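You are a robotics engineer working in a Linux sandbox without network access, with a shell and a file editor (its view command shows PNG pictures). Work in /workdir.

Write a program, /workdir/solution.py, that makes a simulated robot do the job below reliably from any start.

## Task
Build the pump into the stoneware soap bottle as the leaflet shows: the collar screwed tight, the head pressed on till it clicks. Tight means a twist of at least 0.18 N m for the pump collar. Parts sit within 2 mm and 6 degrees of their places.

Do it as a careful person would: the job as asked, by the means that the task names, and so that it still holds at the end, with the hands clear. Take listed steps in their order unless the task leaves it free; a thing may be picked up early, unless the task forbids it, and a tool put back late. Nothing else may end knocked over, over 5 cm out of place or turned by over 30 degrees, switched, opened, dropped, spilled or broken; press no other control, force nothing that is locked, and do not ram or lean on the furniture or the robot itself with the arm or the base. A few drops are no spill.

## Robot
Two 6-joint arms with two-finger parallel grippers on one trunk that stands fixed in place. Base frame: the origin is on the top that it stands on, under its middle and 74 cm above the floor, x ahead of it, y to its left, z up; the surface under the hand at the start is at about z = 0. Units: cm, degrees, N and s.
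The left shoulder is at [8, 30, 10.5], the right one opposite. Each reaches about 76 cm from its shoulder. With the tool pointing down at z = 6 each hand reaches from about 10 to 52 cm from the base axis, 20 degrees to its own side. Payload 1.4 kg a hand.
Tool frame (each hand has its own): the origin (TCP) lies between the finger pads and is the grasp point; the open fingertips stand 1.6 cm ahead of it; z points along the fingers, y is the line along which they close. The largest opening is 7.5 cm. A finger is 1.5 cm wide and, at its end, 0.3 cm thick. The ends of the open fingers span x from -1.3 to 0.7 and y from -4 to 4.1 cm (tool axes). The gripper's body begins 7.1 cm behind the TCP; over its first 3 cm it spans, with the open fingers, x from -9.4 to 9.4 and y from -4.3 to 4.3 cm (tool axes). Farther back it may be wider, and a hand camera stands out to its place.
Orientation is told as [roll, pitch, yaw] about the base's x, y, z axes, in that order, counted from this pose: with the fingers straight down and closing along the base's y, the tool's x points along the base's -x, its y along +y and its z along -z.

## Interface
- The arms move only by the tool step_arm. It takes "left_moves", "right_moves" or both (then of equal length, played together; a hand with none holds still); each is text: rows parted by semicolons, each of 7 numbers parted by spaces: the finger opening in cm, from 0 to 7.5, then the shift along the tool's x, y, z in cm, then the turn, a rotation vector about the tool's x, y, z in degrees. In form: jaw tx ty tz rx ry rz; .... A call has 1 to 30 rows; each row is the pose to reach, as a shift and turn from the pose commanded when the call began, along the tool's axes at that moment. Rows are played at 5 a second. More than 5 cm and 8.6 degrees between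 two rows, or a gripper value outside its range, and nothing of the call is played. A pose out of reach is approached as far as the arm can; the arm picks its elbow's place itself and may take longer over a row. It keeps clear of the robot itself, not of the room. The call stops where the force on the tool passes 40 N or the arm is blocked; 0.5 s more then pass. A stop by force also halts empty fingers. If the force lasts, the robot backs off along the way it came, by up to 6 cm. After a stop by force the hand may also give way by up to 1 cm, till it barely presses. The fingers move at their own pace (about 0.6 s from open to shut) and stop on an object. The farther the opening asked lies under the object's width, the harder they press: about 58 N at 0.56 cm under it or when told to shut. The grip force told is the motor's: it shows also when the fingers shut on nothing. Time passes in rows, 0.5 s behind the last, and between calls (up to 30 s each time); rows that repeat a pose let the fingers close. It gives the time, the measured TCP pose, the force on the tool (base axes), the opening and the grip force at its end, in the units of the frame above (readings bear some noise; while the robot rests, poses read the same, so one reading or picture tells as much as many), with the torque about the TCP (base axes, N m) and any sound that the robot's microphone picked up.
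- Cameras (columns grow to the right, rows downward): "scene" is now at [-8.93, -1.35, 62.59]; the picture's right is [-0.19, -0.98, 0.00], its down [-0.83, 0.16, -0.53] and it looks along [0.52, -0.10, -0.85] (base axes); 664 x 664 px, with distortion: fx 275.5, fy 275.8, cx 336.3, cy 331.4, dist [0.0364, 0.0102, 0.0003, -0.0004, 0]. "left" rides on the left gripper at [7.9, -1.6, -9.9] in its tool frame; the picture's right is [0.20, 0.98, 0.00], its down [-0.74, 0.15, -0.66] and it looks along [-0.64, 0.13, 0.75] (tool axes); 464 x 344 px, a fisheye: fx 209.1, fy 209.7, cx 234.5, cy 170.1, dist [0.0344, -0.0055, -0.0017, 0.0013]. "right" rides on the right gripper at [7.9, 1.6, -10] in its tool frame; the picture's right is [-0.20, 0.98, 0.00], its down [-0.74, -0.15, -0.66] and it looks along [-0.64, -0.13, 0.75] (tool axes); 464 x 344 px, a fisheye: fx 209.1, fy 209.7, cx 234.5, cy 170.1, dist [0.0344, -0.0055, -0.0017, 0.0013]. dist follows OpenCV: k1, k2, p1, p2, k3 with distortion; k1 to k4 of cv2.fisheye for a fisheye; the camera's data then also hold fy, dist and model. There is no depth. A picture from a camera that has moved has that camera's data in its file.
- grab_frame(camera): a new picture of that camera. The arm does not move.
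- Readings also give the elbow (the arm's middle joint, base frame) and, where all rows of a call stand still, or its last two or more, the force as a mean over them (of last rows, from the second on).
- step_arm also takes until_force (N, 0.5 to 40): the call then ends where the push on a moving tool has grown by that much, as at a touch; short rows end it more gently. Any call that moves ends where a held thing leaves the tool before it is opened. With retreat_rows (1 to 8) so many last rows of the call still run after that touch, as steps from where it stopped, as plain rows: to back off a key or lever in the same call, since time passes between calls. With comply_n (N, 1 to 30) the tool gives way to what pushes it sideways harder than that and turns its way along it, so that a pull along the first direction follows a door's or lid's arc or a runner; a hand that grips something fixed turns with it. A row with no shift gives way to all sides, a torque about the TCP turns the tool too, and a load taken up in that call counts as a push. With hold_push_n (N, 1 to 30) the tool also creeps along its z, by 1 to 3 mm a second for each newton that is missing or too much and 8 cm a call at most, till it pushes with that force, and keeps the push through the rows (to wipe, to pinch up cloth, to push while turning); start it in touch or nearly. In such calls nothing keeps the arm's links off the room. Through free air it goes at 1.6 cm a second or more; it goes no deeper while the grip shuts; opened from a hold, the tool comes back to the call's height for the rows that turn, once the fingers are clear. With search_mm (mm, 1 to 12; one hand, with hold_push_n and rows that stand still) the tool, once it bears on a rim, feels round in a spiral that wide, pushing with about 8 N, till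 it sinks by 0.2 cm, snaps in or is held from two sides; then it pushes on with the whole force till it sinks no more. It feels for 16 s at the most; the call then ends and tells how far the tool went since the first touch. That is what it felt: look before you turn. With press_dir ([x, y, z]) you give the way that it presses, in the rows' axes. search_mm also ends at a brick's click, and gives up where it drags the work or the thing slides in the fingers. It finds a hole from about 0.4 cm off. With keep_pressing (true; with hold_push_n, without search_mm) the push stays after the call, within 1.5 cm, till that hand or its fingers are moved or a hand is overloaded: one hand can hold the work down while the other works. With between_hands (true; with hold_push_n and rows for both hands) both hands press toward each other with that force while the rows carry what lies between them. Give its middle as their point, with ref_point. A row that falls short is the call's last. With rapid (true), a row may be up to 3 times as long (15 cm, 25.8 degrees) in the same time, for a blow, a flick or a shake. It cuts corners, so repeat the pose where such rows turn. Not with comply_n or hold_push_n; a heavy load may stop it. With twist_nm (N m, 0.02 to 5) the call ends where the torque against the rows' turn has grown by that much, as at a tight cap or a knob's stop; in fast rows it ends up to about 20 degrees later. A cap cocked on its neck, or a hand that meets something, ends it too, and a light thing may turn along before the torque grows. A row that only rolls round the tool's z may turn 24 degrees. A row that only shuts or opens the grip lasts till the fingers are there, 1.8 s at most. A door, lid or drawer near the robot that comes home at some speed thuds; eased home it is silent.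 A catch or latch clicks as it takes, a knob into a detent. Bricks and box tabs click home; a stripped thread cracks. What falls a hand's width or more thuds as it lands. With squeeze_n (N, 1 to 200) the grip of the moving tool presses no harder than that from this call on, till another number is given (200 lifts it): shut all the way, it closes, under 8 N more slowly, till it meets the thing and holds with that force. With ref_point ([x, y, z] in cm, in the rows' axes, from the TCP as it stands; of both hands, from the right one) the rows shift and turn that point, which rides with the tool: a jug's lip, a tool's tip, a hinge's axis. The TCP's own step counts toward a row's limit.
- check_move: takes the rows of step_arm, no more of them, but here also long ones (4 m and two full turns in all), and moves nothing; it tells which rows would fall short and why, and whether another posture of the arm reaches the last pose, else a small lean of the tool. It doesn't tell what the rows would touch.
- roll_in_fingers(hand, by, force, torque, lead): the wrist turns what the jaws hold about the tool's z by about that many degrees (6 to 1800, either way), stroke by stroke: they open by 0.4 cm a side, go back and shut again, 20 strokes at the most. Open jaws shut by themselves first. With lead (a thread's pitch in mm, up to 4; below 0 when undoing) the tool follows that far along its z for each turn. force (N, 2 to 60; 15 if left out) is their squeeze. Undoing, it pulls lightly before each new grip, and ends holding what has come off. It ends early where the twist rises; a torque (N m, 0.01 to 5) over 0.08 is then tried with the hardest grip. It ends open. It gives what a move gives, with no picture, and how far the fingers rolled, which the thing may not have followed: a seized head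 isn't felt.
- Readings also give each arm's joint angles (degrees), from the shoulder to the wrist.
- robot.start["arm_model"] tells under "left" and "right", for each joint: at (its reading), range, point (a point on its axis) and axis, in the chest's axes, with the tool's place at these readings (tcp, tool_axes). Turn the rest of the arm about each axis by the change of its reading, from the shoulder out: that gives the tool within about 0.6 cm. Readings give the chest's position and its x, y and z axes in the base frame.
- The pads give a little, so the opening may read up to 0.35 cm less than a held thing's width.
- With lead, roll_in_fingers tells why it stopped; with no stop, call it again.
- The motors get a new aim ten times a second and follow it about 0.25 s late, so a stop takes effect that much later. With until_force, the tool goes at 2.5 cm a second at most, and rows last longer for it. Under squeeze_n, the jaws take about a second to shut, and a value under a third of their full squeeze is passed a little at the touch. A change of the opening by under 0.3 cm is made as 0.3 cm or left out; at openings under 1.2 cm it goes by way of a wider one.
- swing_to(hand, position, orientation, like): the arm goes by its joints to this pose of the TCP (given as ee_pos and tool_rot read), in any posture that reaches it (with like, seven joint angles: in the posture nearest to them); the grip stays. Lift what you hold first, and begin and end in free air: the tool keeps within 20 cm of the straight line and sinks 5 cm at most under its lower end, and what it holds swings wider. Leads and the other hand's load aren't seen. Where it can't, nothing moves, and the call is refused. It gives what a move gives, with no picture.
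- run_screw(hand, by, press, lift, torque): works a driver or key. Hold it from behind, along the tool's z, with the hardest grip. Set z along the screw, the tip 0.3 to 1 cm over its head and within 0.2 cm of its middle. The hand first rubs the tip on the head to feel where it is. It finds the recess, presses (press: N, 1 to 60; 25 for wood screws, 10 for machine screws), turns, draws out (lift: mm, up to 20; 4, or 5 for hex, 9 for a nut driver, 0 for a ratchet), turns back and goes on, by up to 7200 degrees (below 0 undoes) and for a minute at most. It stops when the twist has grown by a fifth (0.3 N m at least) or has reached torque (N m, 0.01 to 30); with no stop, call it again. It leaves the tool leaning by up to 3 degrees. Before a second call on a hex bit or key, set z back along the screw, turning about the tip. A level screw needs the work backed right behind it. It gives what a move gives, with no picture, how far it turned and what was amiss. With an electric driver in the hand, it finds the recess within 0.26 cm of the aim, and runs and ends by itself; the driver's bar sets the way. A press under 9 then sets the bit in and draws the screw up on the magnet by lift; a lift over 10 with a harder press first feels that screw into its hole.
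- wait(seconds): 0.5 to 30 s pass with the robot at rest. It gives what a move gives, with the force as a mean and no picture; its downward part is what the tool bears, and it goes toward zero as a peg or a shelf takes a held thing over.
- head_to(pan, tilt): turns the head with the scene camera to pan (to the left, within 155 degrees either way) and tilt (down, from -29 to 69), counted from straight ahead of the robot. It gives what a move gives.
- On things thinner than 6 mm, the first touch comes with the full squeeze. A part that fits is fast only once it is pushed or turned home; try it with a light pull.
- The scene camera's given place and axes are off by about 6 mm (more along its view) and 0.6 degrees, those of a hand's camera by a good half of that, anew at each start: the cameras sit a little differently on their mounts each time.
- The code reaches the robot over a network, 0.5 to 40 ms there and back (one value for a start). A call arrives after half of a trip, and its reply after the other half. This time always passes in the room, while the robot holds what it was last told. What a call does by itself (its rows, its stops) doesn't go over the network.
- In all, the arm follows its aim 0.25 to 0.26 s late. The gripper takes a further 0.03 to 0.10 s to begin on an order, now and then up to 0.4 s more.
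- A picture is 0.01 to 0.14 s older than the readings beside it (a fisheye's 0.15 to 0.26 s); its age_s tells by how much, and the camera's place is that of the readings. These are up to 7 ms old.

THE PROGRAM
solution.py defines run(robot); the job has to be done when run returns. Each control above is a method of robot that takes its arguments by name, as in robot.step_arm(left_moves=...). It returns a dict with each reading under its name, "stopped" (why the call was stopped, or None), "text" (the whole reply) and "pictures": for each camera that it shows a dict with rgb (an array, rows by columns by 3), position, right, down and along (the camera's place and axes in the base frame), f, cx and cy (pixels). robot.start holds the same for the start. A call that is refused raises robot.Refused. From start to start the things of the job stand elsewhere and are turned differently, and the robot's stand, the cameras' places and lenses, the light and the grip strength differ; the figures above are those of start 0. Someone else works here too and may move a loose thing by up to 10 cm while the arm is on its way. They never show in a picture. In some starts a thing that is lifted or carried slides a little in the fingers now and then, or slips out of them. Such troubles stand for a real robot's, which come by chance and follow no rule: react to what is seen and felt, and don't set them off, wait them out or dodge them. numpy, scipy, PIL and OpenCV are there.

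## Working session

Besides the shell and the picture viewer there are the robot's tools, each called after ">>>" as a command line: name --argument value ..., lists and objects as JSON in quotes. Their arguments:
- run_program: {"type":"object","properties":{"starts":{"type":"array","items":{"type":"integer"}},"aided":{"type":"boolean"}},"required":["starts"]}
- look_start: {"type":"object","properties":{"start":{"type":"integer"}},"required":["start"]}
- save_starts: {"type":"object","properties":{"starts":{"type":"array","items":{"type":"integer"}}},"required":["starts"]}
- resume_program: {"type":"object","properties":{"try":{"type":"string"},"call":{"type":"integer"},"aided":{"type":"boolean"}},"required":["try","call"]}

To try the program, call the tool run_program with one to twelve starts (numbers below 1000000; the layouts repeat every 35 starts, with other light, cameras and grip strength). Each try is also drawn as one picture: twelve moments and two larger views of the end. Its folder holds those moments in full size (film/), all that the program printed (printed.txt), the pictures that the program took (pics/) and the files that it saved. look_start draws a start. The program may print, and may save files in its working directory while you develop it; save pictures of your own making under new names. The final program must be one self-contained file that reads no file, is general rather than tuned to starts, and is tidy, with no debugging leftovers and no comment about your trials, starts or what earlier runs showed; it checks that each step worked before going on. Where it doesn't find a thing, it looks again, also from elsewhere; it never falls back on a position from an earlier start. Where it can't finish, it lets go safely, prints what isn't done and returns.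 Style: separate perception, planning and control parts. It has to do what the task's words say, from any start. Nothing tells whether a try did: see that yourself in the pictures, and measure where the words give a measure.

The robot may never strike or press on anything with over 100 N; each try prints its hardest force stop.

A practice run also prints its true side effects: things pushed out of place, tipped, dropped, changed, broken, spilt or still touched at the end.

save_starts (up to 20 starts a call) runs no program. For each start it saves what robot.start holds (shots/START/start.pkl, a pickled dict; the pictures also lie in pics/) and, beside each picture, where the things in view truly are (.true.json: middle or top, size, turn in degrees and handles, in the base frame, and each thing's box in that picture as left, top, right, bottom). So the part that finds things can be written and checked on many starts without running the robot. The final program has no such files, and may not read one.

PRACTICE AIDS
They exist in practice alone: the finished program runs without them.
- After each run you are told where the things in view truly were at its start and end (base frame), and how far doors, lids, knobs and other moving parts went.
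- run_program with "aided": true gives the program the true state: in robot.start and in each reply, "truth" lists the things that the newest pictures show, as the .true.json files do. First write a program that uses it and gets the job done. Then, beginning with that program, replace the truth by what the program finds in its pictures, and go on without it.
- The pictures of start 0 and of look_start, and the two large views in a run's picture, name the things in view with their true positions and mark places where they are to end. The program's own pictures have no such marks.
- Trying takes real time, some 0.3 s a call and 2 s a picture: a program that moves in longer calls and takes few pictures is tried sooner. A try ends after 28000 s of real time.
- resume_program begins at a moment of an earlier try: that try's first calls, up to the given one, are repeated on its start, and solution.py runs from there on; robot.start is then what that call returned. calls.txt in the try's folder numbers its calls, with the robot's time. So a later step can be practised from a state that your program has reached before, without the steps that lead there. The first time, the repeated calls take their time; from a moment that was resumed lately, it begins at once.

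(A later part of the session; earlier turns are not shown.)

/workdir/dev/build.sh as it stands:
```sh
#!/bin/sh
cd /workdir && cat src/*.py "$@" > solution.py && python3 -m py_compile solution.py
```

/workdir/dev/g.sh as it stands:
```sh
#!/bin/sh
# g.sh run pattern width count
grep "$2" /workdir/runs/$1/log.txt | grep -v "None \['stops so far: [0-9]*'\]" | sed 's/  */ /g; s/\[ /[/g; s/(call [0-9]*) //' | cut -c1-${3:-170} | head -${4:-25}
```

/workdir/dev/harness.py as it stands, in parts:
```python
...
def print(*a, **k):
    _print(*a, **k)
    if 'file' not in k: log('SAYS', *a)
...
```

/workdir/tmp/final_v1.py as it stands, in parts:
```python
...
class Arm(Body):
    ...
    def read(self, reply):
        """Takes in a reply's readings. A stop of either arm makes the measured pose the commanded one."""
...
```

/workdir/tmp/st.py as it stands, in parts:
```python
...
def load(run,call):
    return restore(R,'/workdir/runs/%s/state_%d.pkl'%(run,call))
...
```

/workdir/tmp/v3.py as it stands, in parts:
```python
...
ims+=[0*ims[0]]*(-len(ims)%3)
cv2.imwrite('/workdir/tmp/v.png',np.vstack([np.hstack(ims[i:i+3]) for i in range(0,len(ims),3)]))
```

>>> run_program --starts '[331,400,437,474,511,548,585,622]'

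```text
start 331: the program ran to its end; ended at 1105 s after 712 calls; force stops 0; side effects: none; picture: runs/046_start331/film.png
truly, at the start (base frame, cm): stoneware bottle middle [40.8, -3.5, 6.4], turned 79.0 degrees; neck gasket middle [27.0, 7.1, 2.3], turned -92.0 degrees; pump barrel middle [27.9, 11.6, 2.2], turned 94.0 degrees; valve ball middle [25.9, -8.4, 2.9], turned -92.0 degrees; pump spring middle [48.2, -15.7, 1.1], turned -176.0 degrees; pump piston middle [36.8, 7.6, 3.0], turned -101.0 degrees; pump collar middle [22.7, -23.0, 1.8], turned -176.0 degrees; pump head middle [42.7, 11.7, 2.3], turned 27.0 degrees; salts carton middle [54.5, 55.5, 1.0], turned -175.0 degrees; blue work board middle [32.2, -0.6, 2.4], turned -92.0 degrees; soap pump leaflet middle [61.7, 3.8, 13.3], turned -89.0 degrees; lavender soap middle [54.0, 63.5, 1.1], turned 175.0 degrees; nail brush middle [66.0, 55.5, 1.1], turned 170.0 degrees; gift box leaflet middle [35.1, 70.0, 13.3], turned 90.0 degrees; upper deck middle [18.5, 65.0, 1.0], turned -90.0 degrees; boat funnel middle [9.5, 58.5, 2.2], turned -90.0 degrees
truly, at the end (base frame, cm): stoneware bottle middle [40.5, -3.3, 6.4], turned 75.0 degrees; pump piston middle [40.5, -3.4, 13.4], turned -103.0 degrees; pump collar middle [40.5, -3.3, 11.9], turned -120.0 degrees; pump head middle [41.3, -4.7, 15.4], turned 30.0 degrees; blue work board middle [32.2, -0.6, 2.4], turned -92.0 degrees; upper deck middle [18.5, 65.0, 1.0], turned -90.0 degrees; gift box leaflet middle [35.1, 70.0, 13.3], turned 90.0 degrees; salts carton middle [54.5, 55.5, 1.0], turned -175.0 degrees
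The pump is built.

start 400: the program ran to its end; ended at 536 s after 312 calls; force stops 0; side effects: none; picture: runs/046_start400/film.png
truly, at the start (base frame, cm): stoneware bottle middle [34.1, 2.4, 6.4], turned -30.0 degrees; neck gasket middle [27.8, 14.4, 2.3], turned -94.0 degrees; pump barrel middle [42.0, -5.6, 2.2], turned -2.0 degrees; valve ball middle [26.2, -1.0, 2.9], turned -94.0 degrees; pump spring middle [16.4, 13.0, 0.7], turned -82.0 degrees; pump piston middle [34.5, 17.1, 3.0], turned -122.0 degrees; pump collar middle [21.5, -14.6, 2.0], turned 53.0 degrees; pump head middle [21.8, 23.5, 2.3], turned -135.0 degrees; blue work board middle [32.7, 6.6, 2.4], turned -94.0 degrees; soap pump leaflet middle [60.5, 1.0, 13.3], turned -87.0 degrees; salts carton middle [54.5, 65.5, 1.0], turned -175.0 degrees
truly, at the end (base frame, cm): stoneware bottle middle [34.4, 1.8, 6.4], turned -43.0 degrees; neck gasket middle [36.8, 11.4, 1.4], turned 84.0 degrees; pump barrel middle [42.0, -5.6, 2.2], turned -2.0 degrees; valve ball middle [26.2, -1.0, 2.9], turned -96.0 degrees; pump spring middle [16.4, 13.0, 0.7], turned -82.0 degrees; pump piston middle [34.5, 17.1, 3.0], turned -122.0 degrees; pump collar middle [21.5, -14.6, 2.0], turned 53.0 degrees; pump head middle [21.8, 23.5, 2.3], turned -135.0 degrees; blue work board middle [32.7, 6.6, 2.4], turned -94.0 degrees
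the gasket is not to be seen in its place
the bottle is not where it was
the bottle is not where it was
the bottle is not where it was
the bottle is not where it was
the bottle is not where it was
the bottle is not where it was
the bottle is not where it was
the bottle is not where it was
the bottle is not where it was
the bottle is not where it was
the bottle is not where it was
the bottle is not where it was
the bottle is not where it was
the bottle is not where it was
the gasket could not be fitted
Not done: gasket, barrel, ball, spring, piston, collar, head

start 437: the program ran to its end; ended at 1064 s after 662 calls; force stops 0; side effects: none; picture: runs/046_start437/film.png
truly, at the start (base frame, cm): stoneware bottle middle [36.9, 3.8, 6.4], turned 9.0 degrees; neck gasket middle [28.9, 8.0, 2.3], turned -96.0 degrees; pump barrel middle [18.2, 4.3, 1.5], turned 138.0 degrees; valve ball middle [26.7, -7.4, 2.9], turned -96.0 degrees; pump spring middle [42.6, -1.5, 2.3], turned -124.0 degrees; pump piston middle [29.6, -4.8, 3.0], turned 25.0 degrees; pump collar middle [44.5, -10.8, 2.7], turned -150.0 degrees; pump head middle [21.7, -8.0, 2.3], turned -97.0 degrees; blue work board middle [33.5, 0.0, 2.4], turned -96.0 degrees; salts carton middle [54.5, 55.5, 1.0], turned -175.0 degrees; soap pump leaflet middle [62.3, -3.8, 13.3], turned -89.0 degrees; lavender soap middle [54.0, 63.5, 1.1], turned 175.0 degrees; nail brush middle [66.0, 55.5, 1.1], turned 170.0 degrees; gift box leaflet middle [35.1, 70.0, 13.3], turned 90.0 degrees; upper deck middle [18.5, 65.0, 1.0], turned -90.0 degrees; boat funnel middle [9.5, 58.5, 2.2], turned -90.0 degrees
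truly, at the end (base frame, cm): stoneware bottle middle [37.0, 3.9, 6.4], turned 7.0 degrees; pump piston middle [37.0, 3.9, 13.4], turned -142.0 degrees; pump collar middle [37.0, 3.9, 11.9], turned -109.0 degrees; pump head middle [37.0, 5.4, 15.3], turned -180.0 degrees; blue work board middle [33.5, 0.0, 2.4], turned -96.0 degrees; upper deck middle [18.5, 65.0, 1.0], turned -90.0 degrees; salts carton middle [54.5, 55.5, 1.0], turned -175.0 degrees; gift box leaflet middle [35.1, 70.0, 13.3], turned 90.0 degrees
the spring is not where it was seen
the piston has slipped out of the fingers
The pump is built.

start 474: the program ran to its end; ended at 2633 s after 1415 calls; force stops 0; side effects: none; picture: runs/046_start474/film.png
truly, at the start (base frame, cm): stoneware bottle middle [34.8, 3.8, 6.4], turned -102.0 degrees; neck gasket middle [27.6, 19.5, 2.3], turned -100.0 degrees; pump barrel middle [40.3, -2.4, 2.2], turned 32.0 degrees; pump spring middle [37.0, 25.3, 2.3], turned 136.0 degrees; pump piston middle [28.7, 0.6, 3.0], turned 105.0 degrees; pump collar middle [43.7, 12.0, 2.7], turned 126.0 degrees; pump head middle [20.4, 26.3, 1.3], turned 114.0 degrees; blue work board middle [31.8, 11.2, 2.4], turned -100.0 degrees; soap pump leaflet middle [64.0, 2.5, 13.3], turned -81.0 degrees; salts carton middle [54.5, 65.5, 1.0], turned -175.0 degrees
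truly, at the end (base frame, cm): stoneware bottle middle [34.8, 3.7, 6.4], turned -102.0 degrees; neck gasket middle [34.7, 3.7, 11.8], turned 49.0 degrees; pump barrel middle [34.8, 3.7, 7.6], turned 79.0 degrees; pump piston middle [25.6, -2.5, 2.5], turned -124.0 degrees; pump collar middle [25.0, -1.6, 3.0], turned -122.0 degrees; pump head middle [20.4, 26.3, 1.3], turned 114.0 degrees; blue work board middle [31.8, 11.2, 2.4], turned -100.0 degrees
the barrel has slipped out of the fingers
the spring has lodged in the barrel's mouth
the spring does not go in
the collar is not to be seen in its place
the piston is no longer in its place
no hand can get at the piston
no hand can get at the piston
no hand can get at the piston
the piston is not to be seen in its place
no hand can get at the piston
the piston is not to be seen in its place
the piston is not where it was seen
no hand can get at the piston
no hand can get at the piston
the piston is not to be seen in its place
the piston is not to be seen in its place
the piston is not to be seen in its place
no hand can get at the piston
no hand can get at the piston
no hand can get at the piston
the piston could not be fitted
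Not done: piston, collar, head

start 511: the program ran to its end; ended at 1023 s after 652 calls; force stops 0; side effects: none; picture: runs/046_start511/film.png
truly, at the start (base frame, cm): stoneware bottle middle [35.8, -5.2, 6.4], turned 74.0 degrees; neck gasket middle [26.7, 6.4, 2.3], turned -90.0 degrees; pump barrel middle [44.1, -6.9, 2.2], turned -48.0 degrees; valve ball middle [26.2, -9.1, 2.9], turned -90.0 degrees; pump spring middle [45.3, 0.1, 2.3], turned 113.0 degrees; pump piston middle [32.3, 7.6, 3.0], turned 157.0 degrees; pump collar middle [45.4, -15.8, 2.7], turned 178.0 degrees; pump head middle [16.4, -16.2, 1.4], turned -87.0 degrees; salts carton middle [54.5, 55.5, 1.0], turned -175.0 degrees; blue work board middle [32.2, -1.2, 2.4], turned -90.0 degrees; soap pump leaflet middle [65.2, -7.8, 13.3], turned -89.0 degrees; lavender soap middle [54.0, 63.5, 1.1], turned 175.0 degrees; nail brush middle [66.0, 55.5, 1.1], turned 170.0 degrees; gift box leaflet middle [35.1, 70.0, 13.3], turned 90.0 degrees; upper deck middle [18.5, 65.0, 1.0], turned -90.0 degrees; balm tin middle [65.5, 63.5, 1.0], turned 90.0 degrees
truly, at the end (base frame, cm): stoneware bottle middle [35.8, -4.9, 6.4], turned 71.0 degrees; pump piston middle [35.8, -4.9, 13.4], turned 103.0 degrees; pump collar middle [35.8, -4.9, 11.9], turned -162.0 degrees; pump head middle [36.9, -3.8, 15.3], turned 135.0 degrees; blue work board middle [32.2, -1.1, 2.4], turned -90.0 degrees; upper deck middle [18.5, 65.0, 1.0], turned -90.0 degrees; salts carton middle [54.5, 55.5, 1.0], turned -175.0 degrees; gift box leaflet middle [35.1, 70.0, 13.3], turned 90.0 degrees
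the spring is not where it was seen
The pump is built.

start 548: the program ran to its end; ended at 1069 s after 679 calls; force stops 0; side effects: none; picture: runs/046_start548/film.png
truly, at the start (base frame, cm): stoneware bottle middle [40.8, 10.2, 6.4], turned 60.0 degrees; neck gasket middle [27.8, 11.4, 2.3], turned -90.0 degrees; pump barrel middle [44.4, -6.5, 2.2], turned 28.0 degrees; valve ball middle [27.3, -4.1, 2.9], turned -90.0 degrees; pump spring middle [19.7, 15.5, 2.3], turned -170.0 degrees; pump piston middle [28.9, 0.0, 3.0], turned -118.0 degrees; pump collar middle [42.2, -19.1, 1.9], turned 4.0 degrees; pump head middle [33.6, -14.0, 2.3], turned 92.0 degrees; blue work board middle [33.3, 3.9, 2.4], turned -90.0 degrees; soap pump leaflet middle [62.9, 6.8, 13.3], turned -87.0 degrees; salts carton middle [54.5, 65.5, 1.0], turned -175.0 degrees
truly, at the end (base frame, cm): stoneware bottle middle [40.8, 10.0, 6.4], turned 58.0 degrees; pump piston middle [40.8, 10.0, 13.4], turned -67.0 degrees; pump collar middle [40.8, 10.0, 11.9], turned 53.0 degrees; pump head middle [42.4, 10.0, 15.3], turned 91.0 degrees; blue work board middle [33.3, 3.9, 2.4], turned -90.0 degrees; soap pump leaflet middle [62.9, 6.8, 13.3], turned -87.0 degrees
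The pump is built.

start 585: the program ran to its end; ended at 982 s after 666 calls; force stops 0; side effects: none; picture: runs/046_start585/film.png
truly, at the start (base frame, cm): stoneware bottle middle [34.6, 4.0, 6.4], turned -89.0 degrees; neck gasket middle [28.0, 11.5, 2.3], turned -89.0 degrees; pump barrel middle [26.5, 2.8, 2.2], turned -91.0 degrees; pump spring middle [43.6, -0.1, 2.3], turned -73.0 degrees; pump piston middle [38.8, 12.5, 3.0], turned -150.0 degrees; pump collar middle [46.7, 7.6, 2.7], turned -85.0 degrees; pump head middle [35.5, -17.2, 1.1], turned 111.0 degrees; blue work board middle [33.6, 4.0, 2.4], turned -89.0 degrees; soap pump leaflet middle [63.5, 8.3, 13.3], turned -89.0 degrees; salts carton middle [54.5, 60.5, 1.0], turned -175.0 degrees; nail brush middle [66.0, 60.5, 1.1], turned 170.0 degrees; lavender soap middle [54.0, 68.5, 1.1], turned 175.0 degrees
truly, at the end (base frame, cm): stoneware bottle middle [34.6, 4.1, 6.4], turned -92.0 degrees; pump piston middle [34.6, 4.0, 13.4], turned -102.0 degrees; pump collar middle [34.6, 4.1, 11.9], turned -128.0 degrees; pump head middle [36.1, 3.6, 15.3], turned 73.0 degrees; blue work board middle [33.6, 4.0, 2.4], turned -89.0 degrees; upper deck middle [18.5, 70.0, 1.0], turned -90.0 degrees; salts carton middle [54.5, 60.5, 1.0], turned -175.0 degrees; soap pump leaflet middle [63.5, 8.3, 13.3], turned -89.0 degrees
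The pump is built.

start 622: the program ran to its end; ended at 914 s after 569 calls; force stops 0; side effects: none; picture: runs/046_start622/film.png
truly, at the start (base frame, cm): stoneware bottle middle [38.2, -10.7, 6.4], turned 167.0 degrees; neck gasket middle [26.3, -2.5, 2.3], turned -93.0 degrees; pump barrel middle [20.1, -4.3, 2.3], turned 57.0 degrees; valve ball middle [25.0, -18.0, 2.9], turned -93.0 degrees; pump spring middle [40.8, -1.7, 2.3], turned -131.0 degrees; pump piston middle [31.5, -9.9, 3.0], turned 24.0 degrees; pump collar middle [21.0, 7.2, 2.7], turned -20.0 degrees; pump head middle [29.7, -26.8, 2.3], turned 3.0 degrees; soap pump leaflet middle [61.4, -18.3, 13.3], turned -91.0 degrees; blue work board middle [31.4, -10.3, 2.4], turned -93.0 degrees; salts carton middle [54.5, 45.5, 1.0], turned -175.0 degrees; lavender soap middle [54.0, 53.5, 1.1], turned 175.0 degrees; gift box leaflet middle [35.1, 60.0, 13.3], turned 90.0 degrees; upper deck middle [18.5, 55.0, 1.0], turned -90.0 degrees; balm tin middle [65.5, 53.5, 1.0], turned 90.0 degrees; boat funnel middle [9.5, 48.5, 2.2], turned -90.0 degrees
truly, at the end (base frame, cm): stoneware bottle middle [38.5, -10.6, 6.4], turned 162.0 degrees; pump piston middle [38.5, -10.6, 13.4], turned 53.0 degrees; pump collar middle [38.5, -10.6, 11.9], turned 163.0 degrees; pump head middle [36.9, -10.6, 15.3], turned -90.0 degrees; blue work board middle [31.4, -10.3, 2.4], turned -93.0 degrees; upper deck middle [18.5, 55.0, 1.0], turned -90.0 degrees; gift box leaflet middle [35.1, 60.0, 13.3], turned 90.0 degrees; salts carton middle [54.5, 45.5, 1.0], turned -175.0 degrees; soap pump leaflet middle [61.4, -18.3, 13.3], turned -91.0 degrees; lavender soap middle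 [54.0, 53.5, 1.1], turned 175.0 degrees
The pump is built.
```

```bash
cd /workdir; ls runs/046_start400 runs/046_start400/pics | head -30; ls runs/046_start400/pics | wc -l; sed -n 36,100p runs/046_start400/calls.txt | cut -c1-170
```

```text
runs/046_start400:
calls.txt
film
film.png
pics
printed.txt
solution.py

runs/046_start400/pics:
000_left.json
000_left.png
000_right.json
000_right.png
000_scene.json
000_scene.png
003_scene.json
003_scene.png
005_scene.json
005_scene.png
007_left.json
007_left.png
010_left.json
010_left.png
011_right.json
011_right.png
013_right.json
013_right.png
014_scene.json
014_scene.png
015_scene.json
268
36 59.2 s step_arm
37 59.2 s grab_frame
38 72.0 s grab_frame
39 75.3 s step_arm
40 75.3 s grab_frame
41 79.5 s step_arm
42 79.5 s grab_frame
43 83.6 s step_arm
44 83.6 s grab_frame
45 85.2 s step_arm
46 86.7 s step_arm
47 88.2 s step_arm
48 89.7 s step_arm
49 92.8 s step_arm
50 94.4 s step_arm
51 95.6 s grab_frame
52 101.3 s step_arm
53 102.6 s step_arm
54 102.6 s grab_frame
55 102.8 s grab_frame
56 108.1 s step_arm
57 109.2 s wait
58 109.2 s grab_frame
59 109.3 s grab_frame
60 113.9 s step_arm
61 114.9 s wait
62 115.0 s grab_frame
63 115.1 s grab_frame
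64 117.1 s step_arm
65 118.1 s wait
66 118.1 s grab_frame
67 118.2 s grab_frame
68 120.6 s step_arm
69 121.7 s step_arm
70 123.2 s step_arm
71 124.8 s step_arm
72 126.3 s step_arm
73 127.8 s step_arm
74 128.8 s wait
75 128.8 s grab_frame
76 128.9 s grab_frame
77 130.9 s step_arm
78 131.9 s wait
79 131.9 s grab_frame
80 132.0 s grab_frame
81 134.4 s step_arm
82 135.9 s step_arm
83 136.9 s wait
84 136.9 s grab_frame
85 137.1 s grab_frame
86 139.1 s step_arm
87 140.6 s step_arm
88 141.7 s step_arm
89 142.8 s step_arm
90 144.3 s step_arm
91 145.9 s step_arm
92 146.9 s wait
93 146.9 s grab_frame
94 147.0 s grab_frame
95 149.5 s step_arm
96 151.0 s step_arm
97 152.6 s step_arm
98 153.7 s step_arm
99 155.2 s step_arm
100 156.3 s step_arm
```

View /workdir/runs/046_start400/film.png

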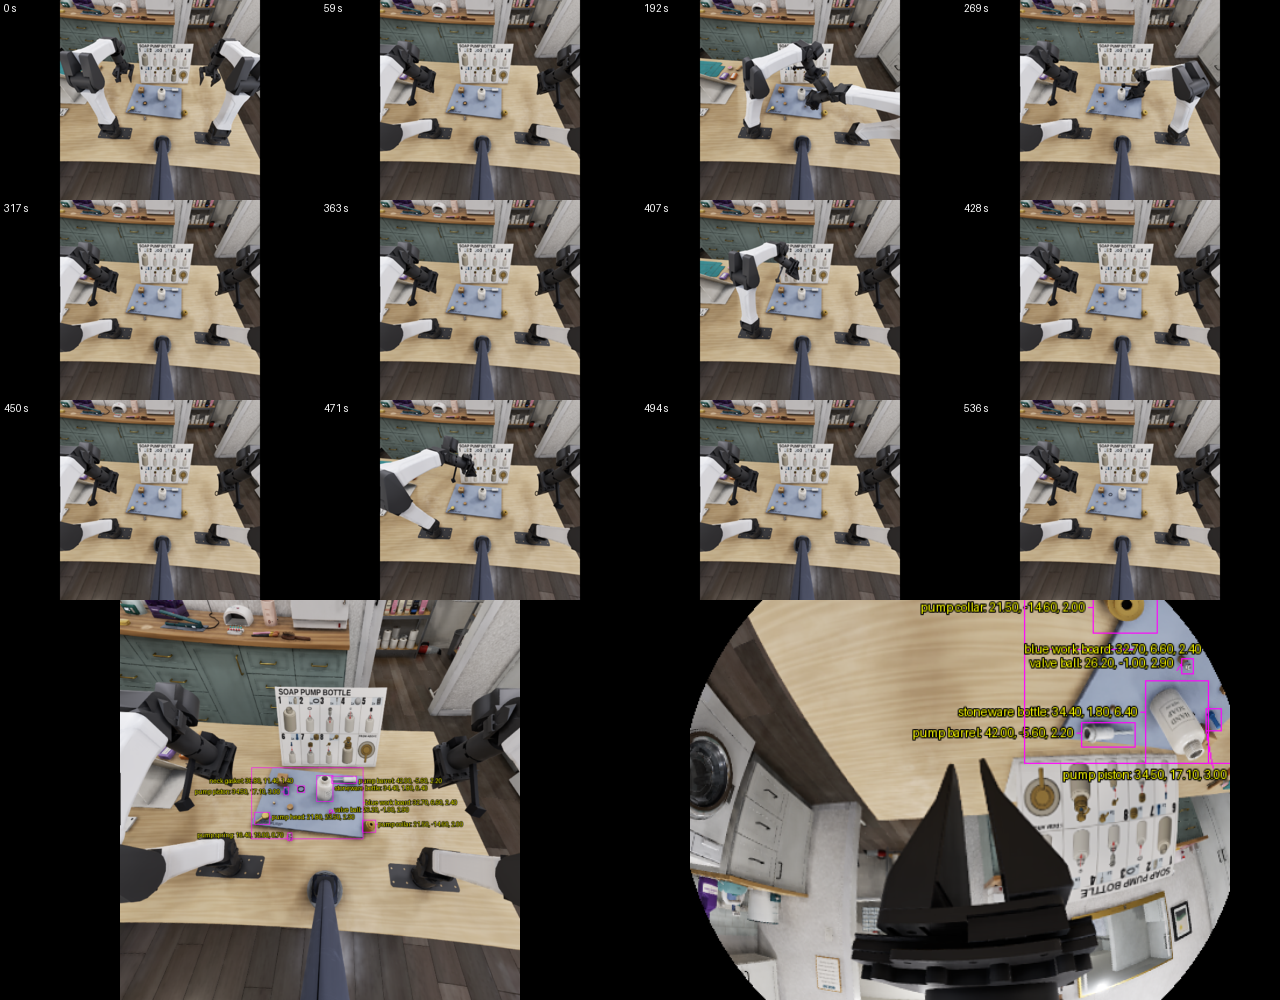

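```bash
cd /workdir && cat > tmp/v4.py <<'EOF'
import sys,cv2,glob,numpy as np
run=sys.argv[1]; ids=[int(i) for i in sys.argv[2].split(',')]; crop=len(sys.argv)>3
ims=[]
for i in ids:
    for f in glob.glob('/workdir/runs/%s/pics/%03d_*.png'%(run,i)):
        im=cv2.imread(f)
        if crop and im.shape[0]<400: im=im[40:240,100:370]
        if crop and im.shape[0]>400: im=im[230:430,200:470]
        im=cv2.resize(im,(324,240),interpolation=cv2.INTER_AREA if not crop else cv2.INTER_CUBIC)
        cv2.putText(im,f.split('/')[-1][:-4],(2,14),0,0.5,(0,0,255),1); ims.append(im)
ims+=[0*ims[0]]*(-len(ims)%4)
cv2.imwrite('/workdir/tmp/v.png',np.vstack([np.hstack(ims[i:i+4]) for i in range(0,len(ims),4)]))
EOF
ls runs/046_start400/pics | grep png | sed 's/.png//' | tr '\n' ' ' | cut -c1-1300; python3 tmp/v4.py 046_start400 42,44,54,58,59,66,67,84,85,93,94,102
```

```text
000_left 000_right 000_scene 003_scene 005_scene 007_left 010_left 011_right 013_right 014_scene 015_scene 017_left 018_scene 022_left 023_scene 025_left 026_scene 028_scene 031_right 032_scene 034_right 035_scene 037_right 038_scene 041_scene 042_scene 044_left 047_scene 049_left 058_scene 062_right 063_scene 067_right 068_left 072_right 073_left 076_right 077_left 087_right 088_left 091_right 092_left 097_right 098_left 107_right 108_left 117_right 118_left 125_right 126_left 135_right 136_left 137_scene 139_right 140_scene 142_left 143_scene 147_right 148_scene 150_left 154_scene 156_scene 158_scene 159_scene 161_left 162_scene 164_left 165_scene 167_left 168_scene 170_scene 172_right 173_scene 175_right 177_scene 180_right 193_scene 196_left 199_scene 201_scene 203_scene 204_scene 207_left 210_scene 212_scene 213_scene 216_left 219_scene 221_scene 222_scene 225_left 228_scene 230_scene 231_scene 234_left 237_scene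 239_scene 240_scene 243_left 246_scene 248_scene 249_scene 252_left 255_scene 257_scene 258_scene 261_left 264_scene 266_scene 267_scene 270_left 273_scene 275_scene 276_scene 280_left 283_scene 286_scene 287_scene 290_left 293_scene 295_scene 296_scene 299_left 302_scene 304_scene 305_scene 308_left 311_scene 313_scene 314_scene 317_left 320_scene 322_scene 330_sce
```

View /workdir/tmp/v.png

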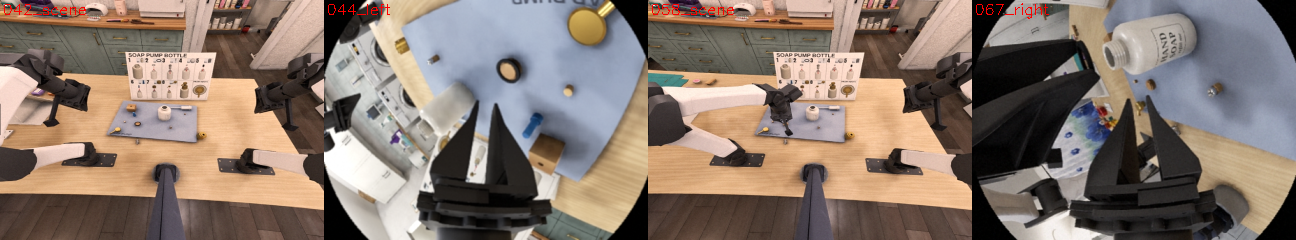

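```bash
cd /workdir && python3 tmp/v4.py 046_start400 49,62,67,68,76,77,87,88,107,108,117,118,125,126,135,136,139,142,147,150
```

```text
(no output)
```

View /workdir/tmp/v.png

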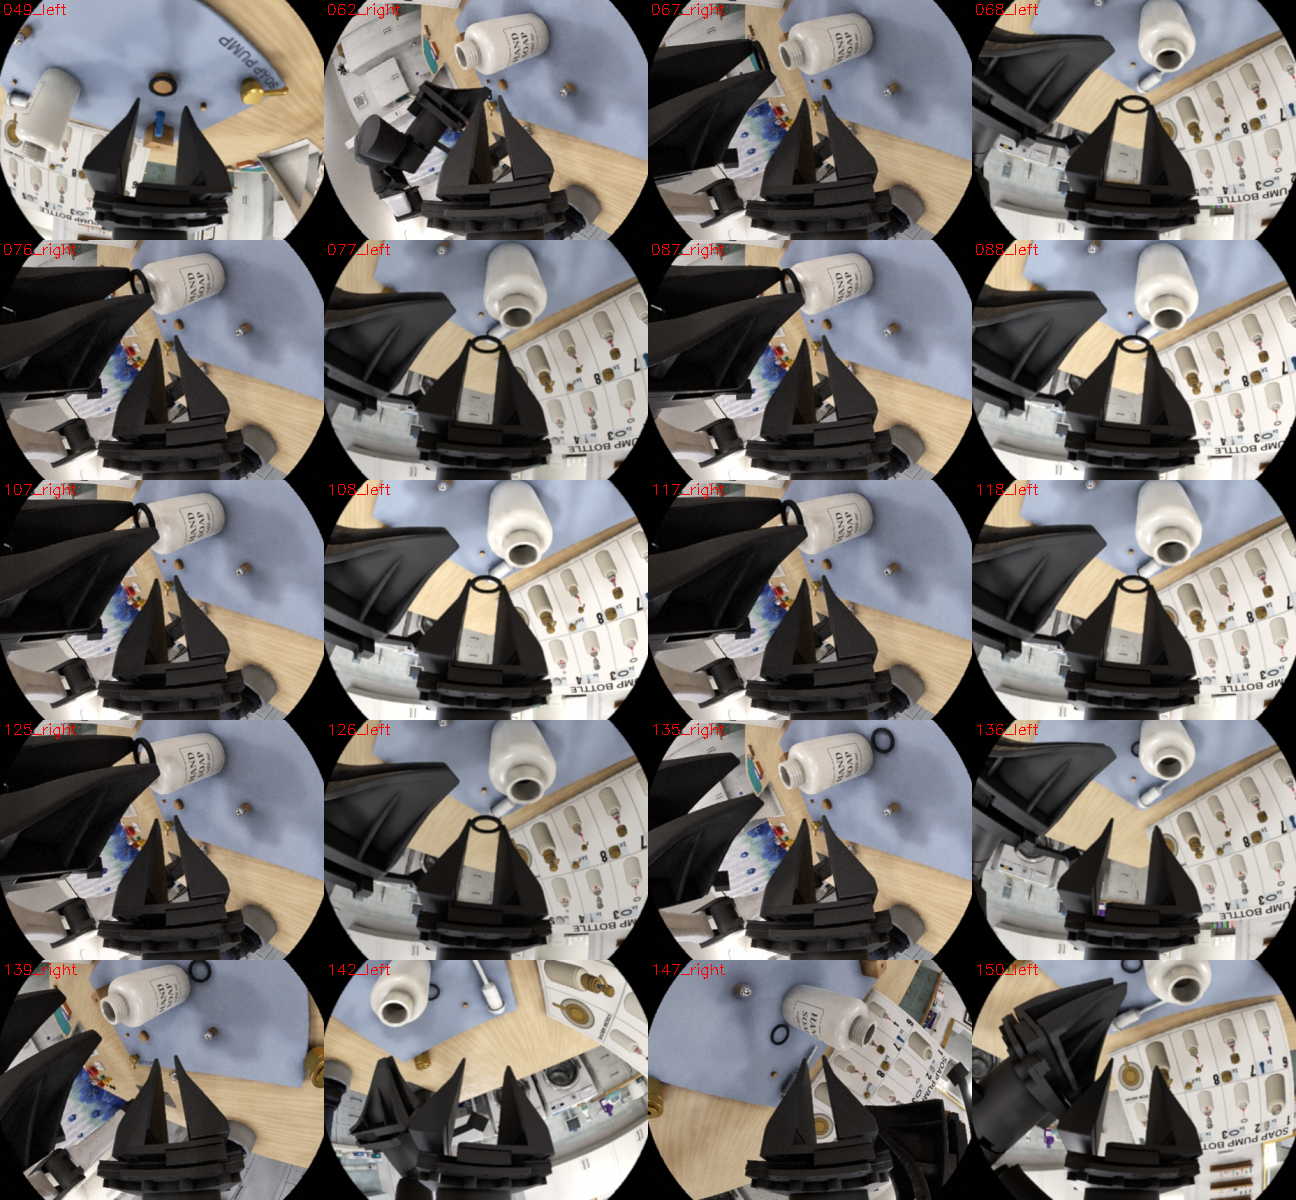

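```bash
cd /workdir && sh dev/build.sh dev/harness.py; ls runs/046_start474/pics | grep png | sed 's/.png//; s/_scene/s/; s/_left/l/; s/_right/r/' | tr '\n' ' ' | cut -c1-3300
```

```text
000l 000r 000s 003s 005s 007l 010l 011r 013r 014s 015s 017l 018s 022l 023s 026l 027s 030s 033r 034s 036r 037s 039r 040s 043s 044s 046l 049s 052l 058s 062r 063s 068r 069l 073r 074l 077r 078l 083r 084l 088r 089l 090s 092s 094r 095s 097r 099s 1000s 1002r 1003s 1005s 1007l 1008s 1010l 1011s 1013l 1014s 1017l 1018s 101r 1020s 1022r 1023s 1025r 1026s 1028r 1029s 1031s 1034r 1035s 1037r 1040s 1042s 1043s 1045r 1046s 1048s 1050l 1051s 1053s 1055r 1056s 1058s 1060l 1061s 1063l 1064s 1066l 1067s 1069l 1070s 1072s 1074r 1075s 1077r 1078s 1080r 1081s 1083s 1085r 1086s 1088r 1091s 1093s 1094s 1096r 1097s 1099s 1101l 1102s 1104s 1106r 1107s 1109s 1111l 1112s 1114l 1115s 1117l 1118s 1121l 1122s 1124s 1126r 1127s 1129r 1130s 1132r 1133s 1136l 1137s 1139r 1140s 1142l 1143s 1145r 1146s 1148l 1151s 1154s 1156s 1157s 1159r 115s 1160s 1162s 1164l 1165s 1167s 1169r 1170s 1172s 1174l 1175s 1177l 1178s 1180l 1181s 1184l 1185s 1187s 1189r 118s 1190s 1192r 1193s 1196r 1197s 119s 1201l 1202s 1204r 1205s 1207l 1208s 1210r 1211s 1213l 1216s 1218s 121r 1220s 1221s 1223r 1224s 1226s 1228l 1229s 122s 1231s 1233r 1234s 1236s 1238l 1239s 1241l 1242s 1244l 1245s 1248l 1249s 124r 1252s 1254r 1255s 1257r 1258s 125s 1261r 1262s 1266l 1267s 1269r 1270s 1272l 1273s 1275r 1276s 1278l 1281s 1283s 1285s 1286s 1288r 1289s 128r 1291s 1293l 1294s 1296s 1298r 1299s 1301s 1303l 1304s 1306l 1307s 1310l 1311s 1313l 1314s 1316s 1318r 1319s 131s 1321r 1322s 1324r 1325s 1328s 1330r 1331s 1333r 1336s 1338s 1339s 133r 1341r 1342s 1344s 1346l 1347s 1349s 1351r 1352s 1354s 1356l 1357s 1359l 1360s 1362l 1363s 1366l 1367s 1369s 1371r 1372s 1375r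 1376s 1378r 1379s 1381s 1383r 1384s 1386r 1389s 1391s 1392s 1394r 1395s 1397s 1399l 139s 1400s 1402s 1404r 1405s 1407s 1409l 1410s 1412l 1413s 1415l 1416s 1419l 1420s 1422s 1424r 1425s 1427r 1428s 1430r 1431s 1433s 1435r 1436s 1438r 143l 1441s 144s 148l 149r 153l 154r 157l 158r 161l 162r 168l 169r 170s 173s 175l 177s 179l 187s 189s 193r 194s 197r 198l 201r 202l 205r 206l 210s 212l 213s 215s 217l 218s 221l 223s 226l 233s 236r 237s 240r 241l 244r 245l 248r 249l 253r 254l 258r 259l 262s 264l 267s 269s 271l 273s 276l 282s 284s 288r 289s 292r 293l 296r 297l 300r 301l 304r 305l 308r 309l 312r 313l 319r 320l 323r 324l 327r 328l 333r 334l 337r 338l 341r 342l 345r 346l 352r 353l 356r 357l 359s 362s 372s 374l 376s 378l 384s 386s 389r 390s 393r 394l 397r 398l 401r 402l 405r 406l 409r 410l 413s 415l 416s 418s 420l 422s 425l 430s 433s 436r 437s 440r 441l 444r 445l 448r 449l 453r 454l 458r 459l 462r 463l 466r 467l 473r 474l 475s 477s 479l 480s 482l 484s 486l 491s 494r 495s 498r 499l 502r 503l 506r 507l 510r 511l 515r 516l 522r 523l 526r 527l 533r 534l 535s 537r 538s 540l 541s 543r 544s 546l 549s 551s 553s 554s 556r 557s 559r 560s 562r 564s 566r 572s 574s 577l 578s 582l 583r 584s 591s 593s 596s 597s 599r 600s 602s 604l 605s 607s 609r 610s 612s 614l 615s 617l 618s 621l 622s 624l 625s 627s 629r 630s 632r 633s 636r 637s 639s 642r 643s 646r 649s 651s 652s 654r 655s 657s 659l 660s 662s 664r 665s 667s 669l 670s 672l 673s 675l 676s 679l 680s 682s 684r 685s 687r 688s 690r 691s 693s 696r 697s 699r 702s 704s 705s 707r 708s 710s 712l 713s 715s 717r 718s 720s 722l 723s 725l 726s 729l 730s 732l 733s 735s 737r 738s 741r 742s 744r 745s 747s 750r 751s 753r 754s 757r 760s 762s 763s 765r 7
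```

>>> run_program --starts '[400,474]' --aided true

```text
start 400: the program ran to its end; ended at 509 s after 304 calls; force stops 0; side effects: none; picture: runs/047_start400/film.png
truly, at the start (base frame, cm): stoneware bottle middle [34.1, 2.4, 6.4], turned -30.0 degrees; neck gasket middle [27.8, 14.4, 2.3], turned -94.0 degrees; pump barrel middle [42.0, -5.6, 2.2], turned -2.0 degrees; valve ball middle [26.2, -1.0, 2.9], turned -94.0 degrees; pump spring middle [16.4, 13.0, 0.7], turned -82.0 degrees; pump piston middle [34.5, 17.1, 3.0], turned -122.0 degrees; pump collar middle [21.5, -14.6, 2.0], turned 53.0 degrees; pump head middle [21.8, 23.5, 2.3], turned -135.0 degrees; blue work board middle [32.7, 6.6, 2.4], turned -94.0 degrees; soap pump leaflet middle [60.5, 1.0, 13.3], turned -87.0 degrees; salts carton middle [54.5, 65.5, 1.0], turned -175.0 degrees
truly, at the end (base frame, cm): stoneware bottle middle [34.1, 2.4, 6.4], turned -30.0 degrees; neck gasket middle [34.4, 10.6, 1.4], turned 160.0 degrees; pump barrel middle [42.0, -5.6, 2.2], turned -2.0 degrees; valve ball middle [26.2, -1.0, 2.9], turned -94.0 degrees; pump spring middle [16.4, 13.0, 0.7], turned -82.0 degrees; pump piston middle [34.5, 17.1, 3.0], turned -122.0 degrees; pump collar middle [21.5, -14.6, 2.0], turned 53.0 degrees; pump head middle [21.8, 23.5, 2.3], turned -135.0 degrees; blue work board middle [32.7, 6.6, 2.4], turned -94.0 degrees
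the gasket is not to be seen in its place
the bottle is not where it was
the bottle is not where it was
the bottle is not where it was
the bottle is not where it was
the bottle is not where it was
the bottle is not where it was
the bottle is not where it was
the bottle is not where it was
the bottle is not where it was
the bottle is not where it was
the bottle is not where it was
the bottle is not where it was
the bottle is not where it was
the bottle is not where it was
the gasket could not be fitted
the gasket has slipped out of the fingers
Not done: gasket, barrel, ball, spring, piston, collar, head

start 474: the program ran to its end; ended at 922 s after 593 calls; force stops 0; side effects: none; picture: runs/047_start474/film.png
truly, at the start (base frame, cm): stoneware bottle middle [34.8, 3.8, 6.4], turned -102.0 degrees; neck gasket middle [27.6, 19.5, 2.3], turned -100.0 degrees; pump barrel middle [40.3, -2.4, 2.2], turned 32.0 degrees; pump spring middle [37.0, 25.3, 2.3], turned 136.0 degrees; pump piston middle [28.7, 0.6, 3.0], turned 105.0 degrees; pump collar middle [43.7, 12.0, 2.7], turned 126.0 degrees; pump head middle [20.4, 26.3, 1.3], turned 114.0 degrees; blue work board middle [31.8, 11.2, 2.4], turned -100.0 degrees; soap pump leaflet middle [64.0, 2.5, 13.3], turned -81.0 degrees; salts carton middle [54.5, 65.5, 1.0], turned -175.0 degrees
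truly, at the end (base frame, cm): stoneware bottle middle [34.9, 3.8, 6.4], turned -107.0 degrees; pump piston middle [34.9, 3.8, 13.4], turned -45.0 degrees; pump collar middle [34.9, 3.8, 11.9], turned -31.0 degrees; pump head middle [34.9, 5.4, 15.3], turned 178.0 degrees; blue work board middle [31.8, 11.2, 2.4], turned -100.0 degrees
The pump is built.
```

```bash
cd /workdir; sh dev/g.sh 047_start400 "found bottle\|measured\|SAYS" 190 45
```

```text
[0 0s] found bottle fit 0.84 at [34.52 2.86 1. ] t0 err [-0.43 -4.26 -0.2 ]
[40 75s] measured #0 pics [26] | gasket 0.64/116 t1.3 err [-0.1 0.01 -0.04]
[44 82s] measured #1 pics [28] | gasket 0.70/109 t1.0 err [-0.1 0.01 -0.01]
[53 101s] measured #2 pics [30] | bottle 0.85/197 t0.0 err [-0.42 -4.39 0. ]
[58 107s] measured #3 pics [32, 33] | bottle 0.45/395 t0.0 err [-0.46 -4.29 0. ] | gasket 0.41/252 t1.2 err [0.31 -0.6 -0.52]
[62 113s] measured #4 pics [34, 35] | bottle 0.40/391 t0.0 err [-0.39 -4.34 0. ] | gasket 0.38/247 t0.1 err [0.05 -0.17 -0.31] T2
[67 117s] measured #5 pics [36, 37] | bottle 0.38/391 t0.0 err [-0.45 -4.38 -0. ] | gasket 0.43/251 t0.7 err [0.14 -0.17 -0.19] T2
[71 120s] measured #6 pics [38, 39] | bottle 0.33/363 t0.0 err [-0.53 -4.46 0. ] | gasket 0.42/244 t0.1 err [0.23 -0.34 -0.37] T2
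[76 125s] measured #7 pics [40, 41] | bottle 0.31/357 t0.0 err [-0.52 -4.47 0. ] | gasket 0.43/243 t0.6 err [0.19 -0.33 -0.37] T3
[81 130s] measured #8 pics [42, 43] | bottle 0.31/364 t0.0 err [-0.56 -4.66 0. ] | gasket 0.43/240 t0.3 err [0.2 -0.25 -0.3 ] T3
[85 133s] measured #9 pics [44, 45] | bottle 0.31/369 t0.0 err [-0.58 -4.87 0. ] | gasket 0.48/241 t0.8 err [0.17 -0.11 -0.17] T2
[90 138s] measured #10 pics [46, 47] | bottle 0.30/368 t0.0 err [-0.59 -4.77 -0. ] | gasket 0.46/240 t0.8 err [0.18 -0.26 -0.25] T2
[96 144s] measured #11 pics [48, 49] | bottle 0.33/353 t0.0 err [-0.52 -4.81 0. ] | gasket 0.47/243 t1.2 err [0.07 -0.18 -0.21] T2
[105 154s] measured #12 pics [50, 51] | bottle 0.31/373 t0.0 err [-0.59 -4.72 -0. ] | gasket 0.49/243 t0.7 err [0.13 -0.28 -0.19] T2
[116 167s] measured #13 pics [52, 53] | bottle 0.47/309 t0.0 err [-0.52 -4.86 -0. ] | gasket 0.08/239 t0.7 err [0.37 -0.25 10.4 ]
[116 167s] measured #14 pics [52, 53] | bottle 0.47/383 t0.1 err [-0.53 -4.88 -0. ] | gasket 0.04/81 t0.1 err [0.33 -0.28 9.55]
[122 178s] measured #15 pics [55, 57] | bottle 0.47/357 t0.0 err [-0.42 -4.8 0. ] | gasket 0.13/237 t2.1 err [0.26 -0.09 10.36]
[122 178s] measured #16 pics [55, 57] | bottle 0.47/357 t0.0 err [-0.42 -4.79 0. ] | gasket 0.13/241 t2.0 err [0.27 -0.09 10.35]
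[128 191s] measured #17 pics [59, 61] | bottle 0.52/276 t0.0 err [-0.43 -4.77 -0. ] | gasket 0.07/302 t1.0 err [0.47 -0.17 10.41]
[128 191s] measured #18 pics [59, 61] | bottle 0.51/359 t0.1 err [-0.42 -4.8 -0. ] | gasket 0.03/127 t0.2 err [0.47 -0.21 9.56]
[128 191s] SAYS the gasket is not to be seen in its place
[152 238s] measured #19 pics [75] | gasket 0.97/114 t0.1 err [-0.37 -4.76 -0.05]
[156 244s] measured #20 pics [77] | gasket 0.86/89 t0.1 err [-0.39 -4.76 -0.04]
[172 270s] measured #21 pics [79] | bottle 0.04/185 t0.0 err [-0.46 -4.83 -0. ]
[172 270s] measured #22 pics [79] | bottle 0.17/184 t0.0 err [0.79 -4.98 -0. ]
[172 270s] SAYS the bottle is not where it was
[183 290s] measured #23 pics [84] | bottle 0.19/142 t0.0 err [-0.32 -4.65 -0. ]
[183 290s] measured #24 pics [84] | bottle 0.27/142 t0.0 err [-1.18 -2.96 -0. ]
[183 290s] SAYS the bottle is not where it was
[192 306s] measured #25 pics [88] | bottle 0.04/221 t0.0 err [-0.18 -4.78 0. ]
[192 306s] measured #26 pics [88] | bottle 0.22/204 t0.0 err [0.81 -6.62 0. ]
[192 306s] SAYS the bottle is not where it was
[201 324s] measured #27 pics [92] | bottle 0.13/163 t0.0 err [-0.33 -4.77 -0. ]
[201 324s] measured #28 pics [92] | bottle 0.23/164 t0.0 err [-2.28 -4.04 0. ]
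[201 324s] SAYS the bottle is not where it was
[210 340s] measured #29 pics [96] | bottle 0.21/148 t0.0 err [-0.38 -4.43 -0. ]
[210 340s] measured #30 pics [96] | bottle 0.24/148 t0.0 err [-0.37 -4.31 0. ]
[210 340s] SAYS the bottle is not where it was
[219 354s] measured #31 pics [100] | bottle 0.01/181 t0.0 err [-0.39 -4.79 0. ]
[219 354s] measured #32 pics [100] | bottle 0.19/175 t0.0 err [0.85 -5.06 0. ]
[219 354s] SAYS the bottle is not where it was
[228 368s] measured #33 pics [104] | bottle 0.20/211 t0.0 err [0.19 -4.36 0. ]
[228 368s] measured #34 pics [104] | bottle 0.20/211 t0.0 err [0.18 -4.22 0. ]
[228 368s] SAYS the bottle is not where it was
[237 383s] measured #35 pics [108] | bottle 0.16/194 t0.0 err [-0.78 -4.33 -0. ]
```

```bash
cd /workdir && python3 tmp/v4.py 046_start474 389,390,405,406,409,410,444,445,462,463,473,474,510,511,515,516,526,527,533,534 crop
```

```text
(no output)
```

View /workdir/tmp/v.png

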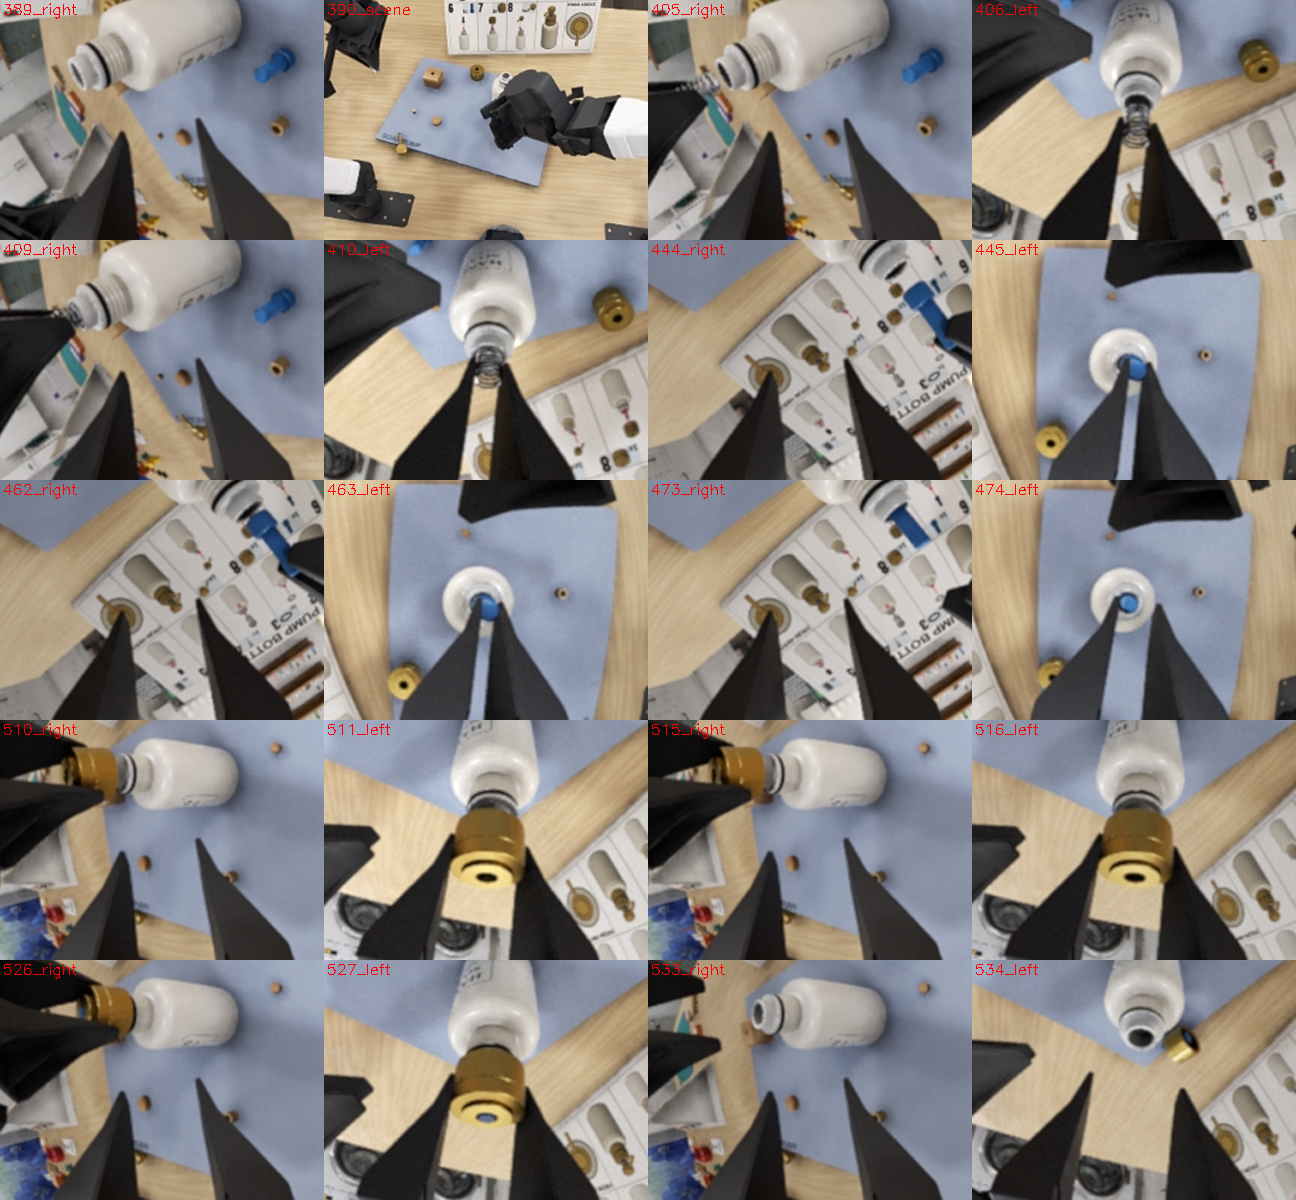

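```bash
cd /workdir && cat tmp/st.py | head -30; cat > tmp/b1.py <<'EOF'
import sys,json,types
exec(open('/workdir/tmp/final_v1.py').read())
def data_of(f):
    d=json.load(open(f+'.json')); d['rgb']=cv2.imread(f+'.png')[...,::-1]; return d
d=data_of('/workdir/runs/047_start400/pics/000_scene'); print({k:v for k,v in d.items() if k!='rgb'})
EOF
python3 tmp/b1.py
```

```text
import sys,pickle,glob,os
os.makedirs('/tmp/w',exist_ok=True);os.chdir('/tmp/w')
for f in sorted(glob.glob('/workdir/src/*.py'))+['/workdir/dev/harness.py']: exec(compile(open(f).read(),f,'exec'))
class R: start={}
def load(run,call):
    return restore(R,'/workdir/runs/%s/state_%d.pkl'%(run,call))
def fits(run): return pickle.load(open('/workdir/runs/%s/trace.pkl'%run,'rb'))['fits']
{'position': [-8.6, 0.4, 62.83], 'right': [0.0544, -0.9985, 0.0], 'down': [-0.8294, -0.0452, -0.5568], 'along': [0.556, 0.0303, -0.8307], 'f': 310.1, 'cx': 336.3, 'cy': 331.4, 'fy': 310.5, 'dist': [0.0364, 0.0102, 0.0003, -0.0004, 0], 'model': 'radial', 'age_s': 0.033}
```

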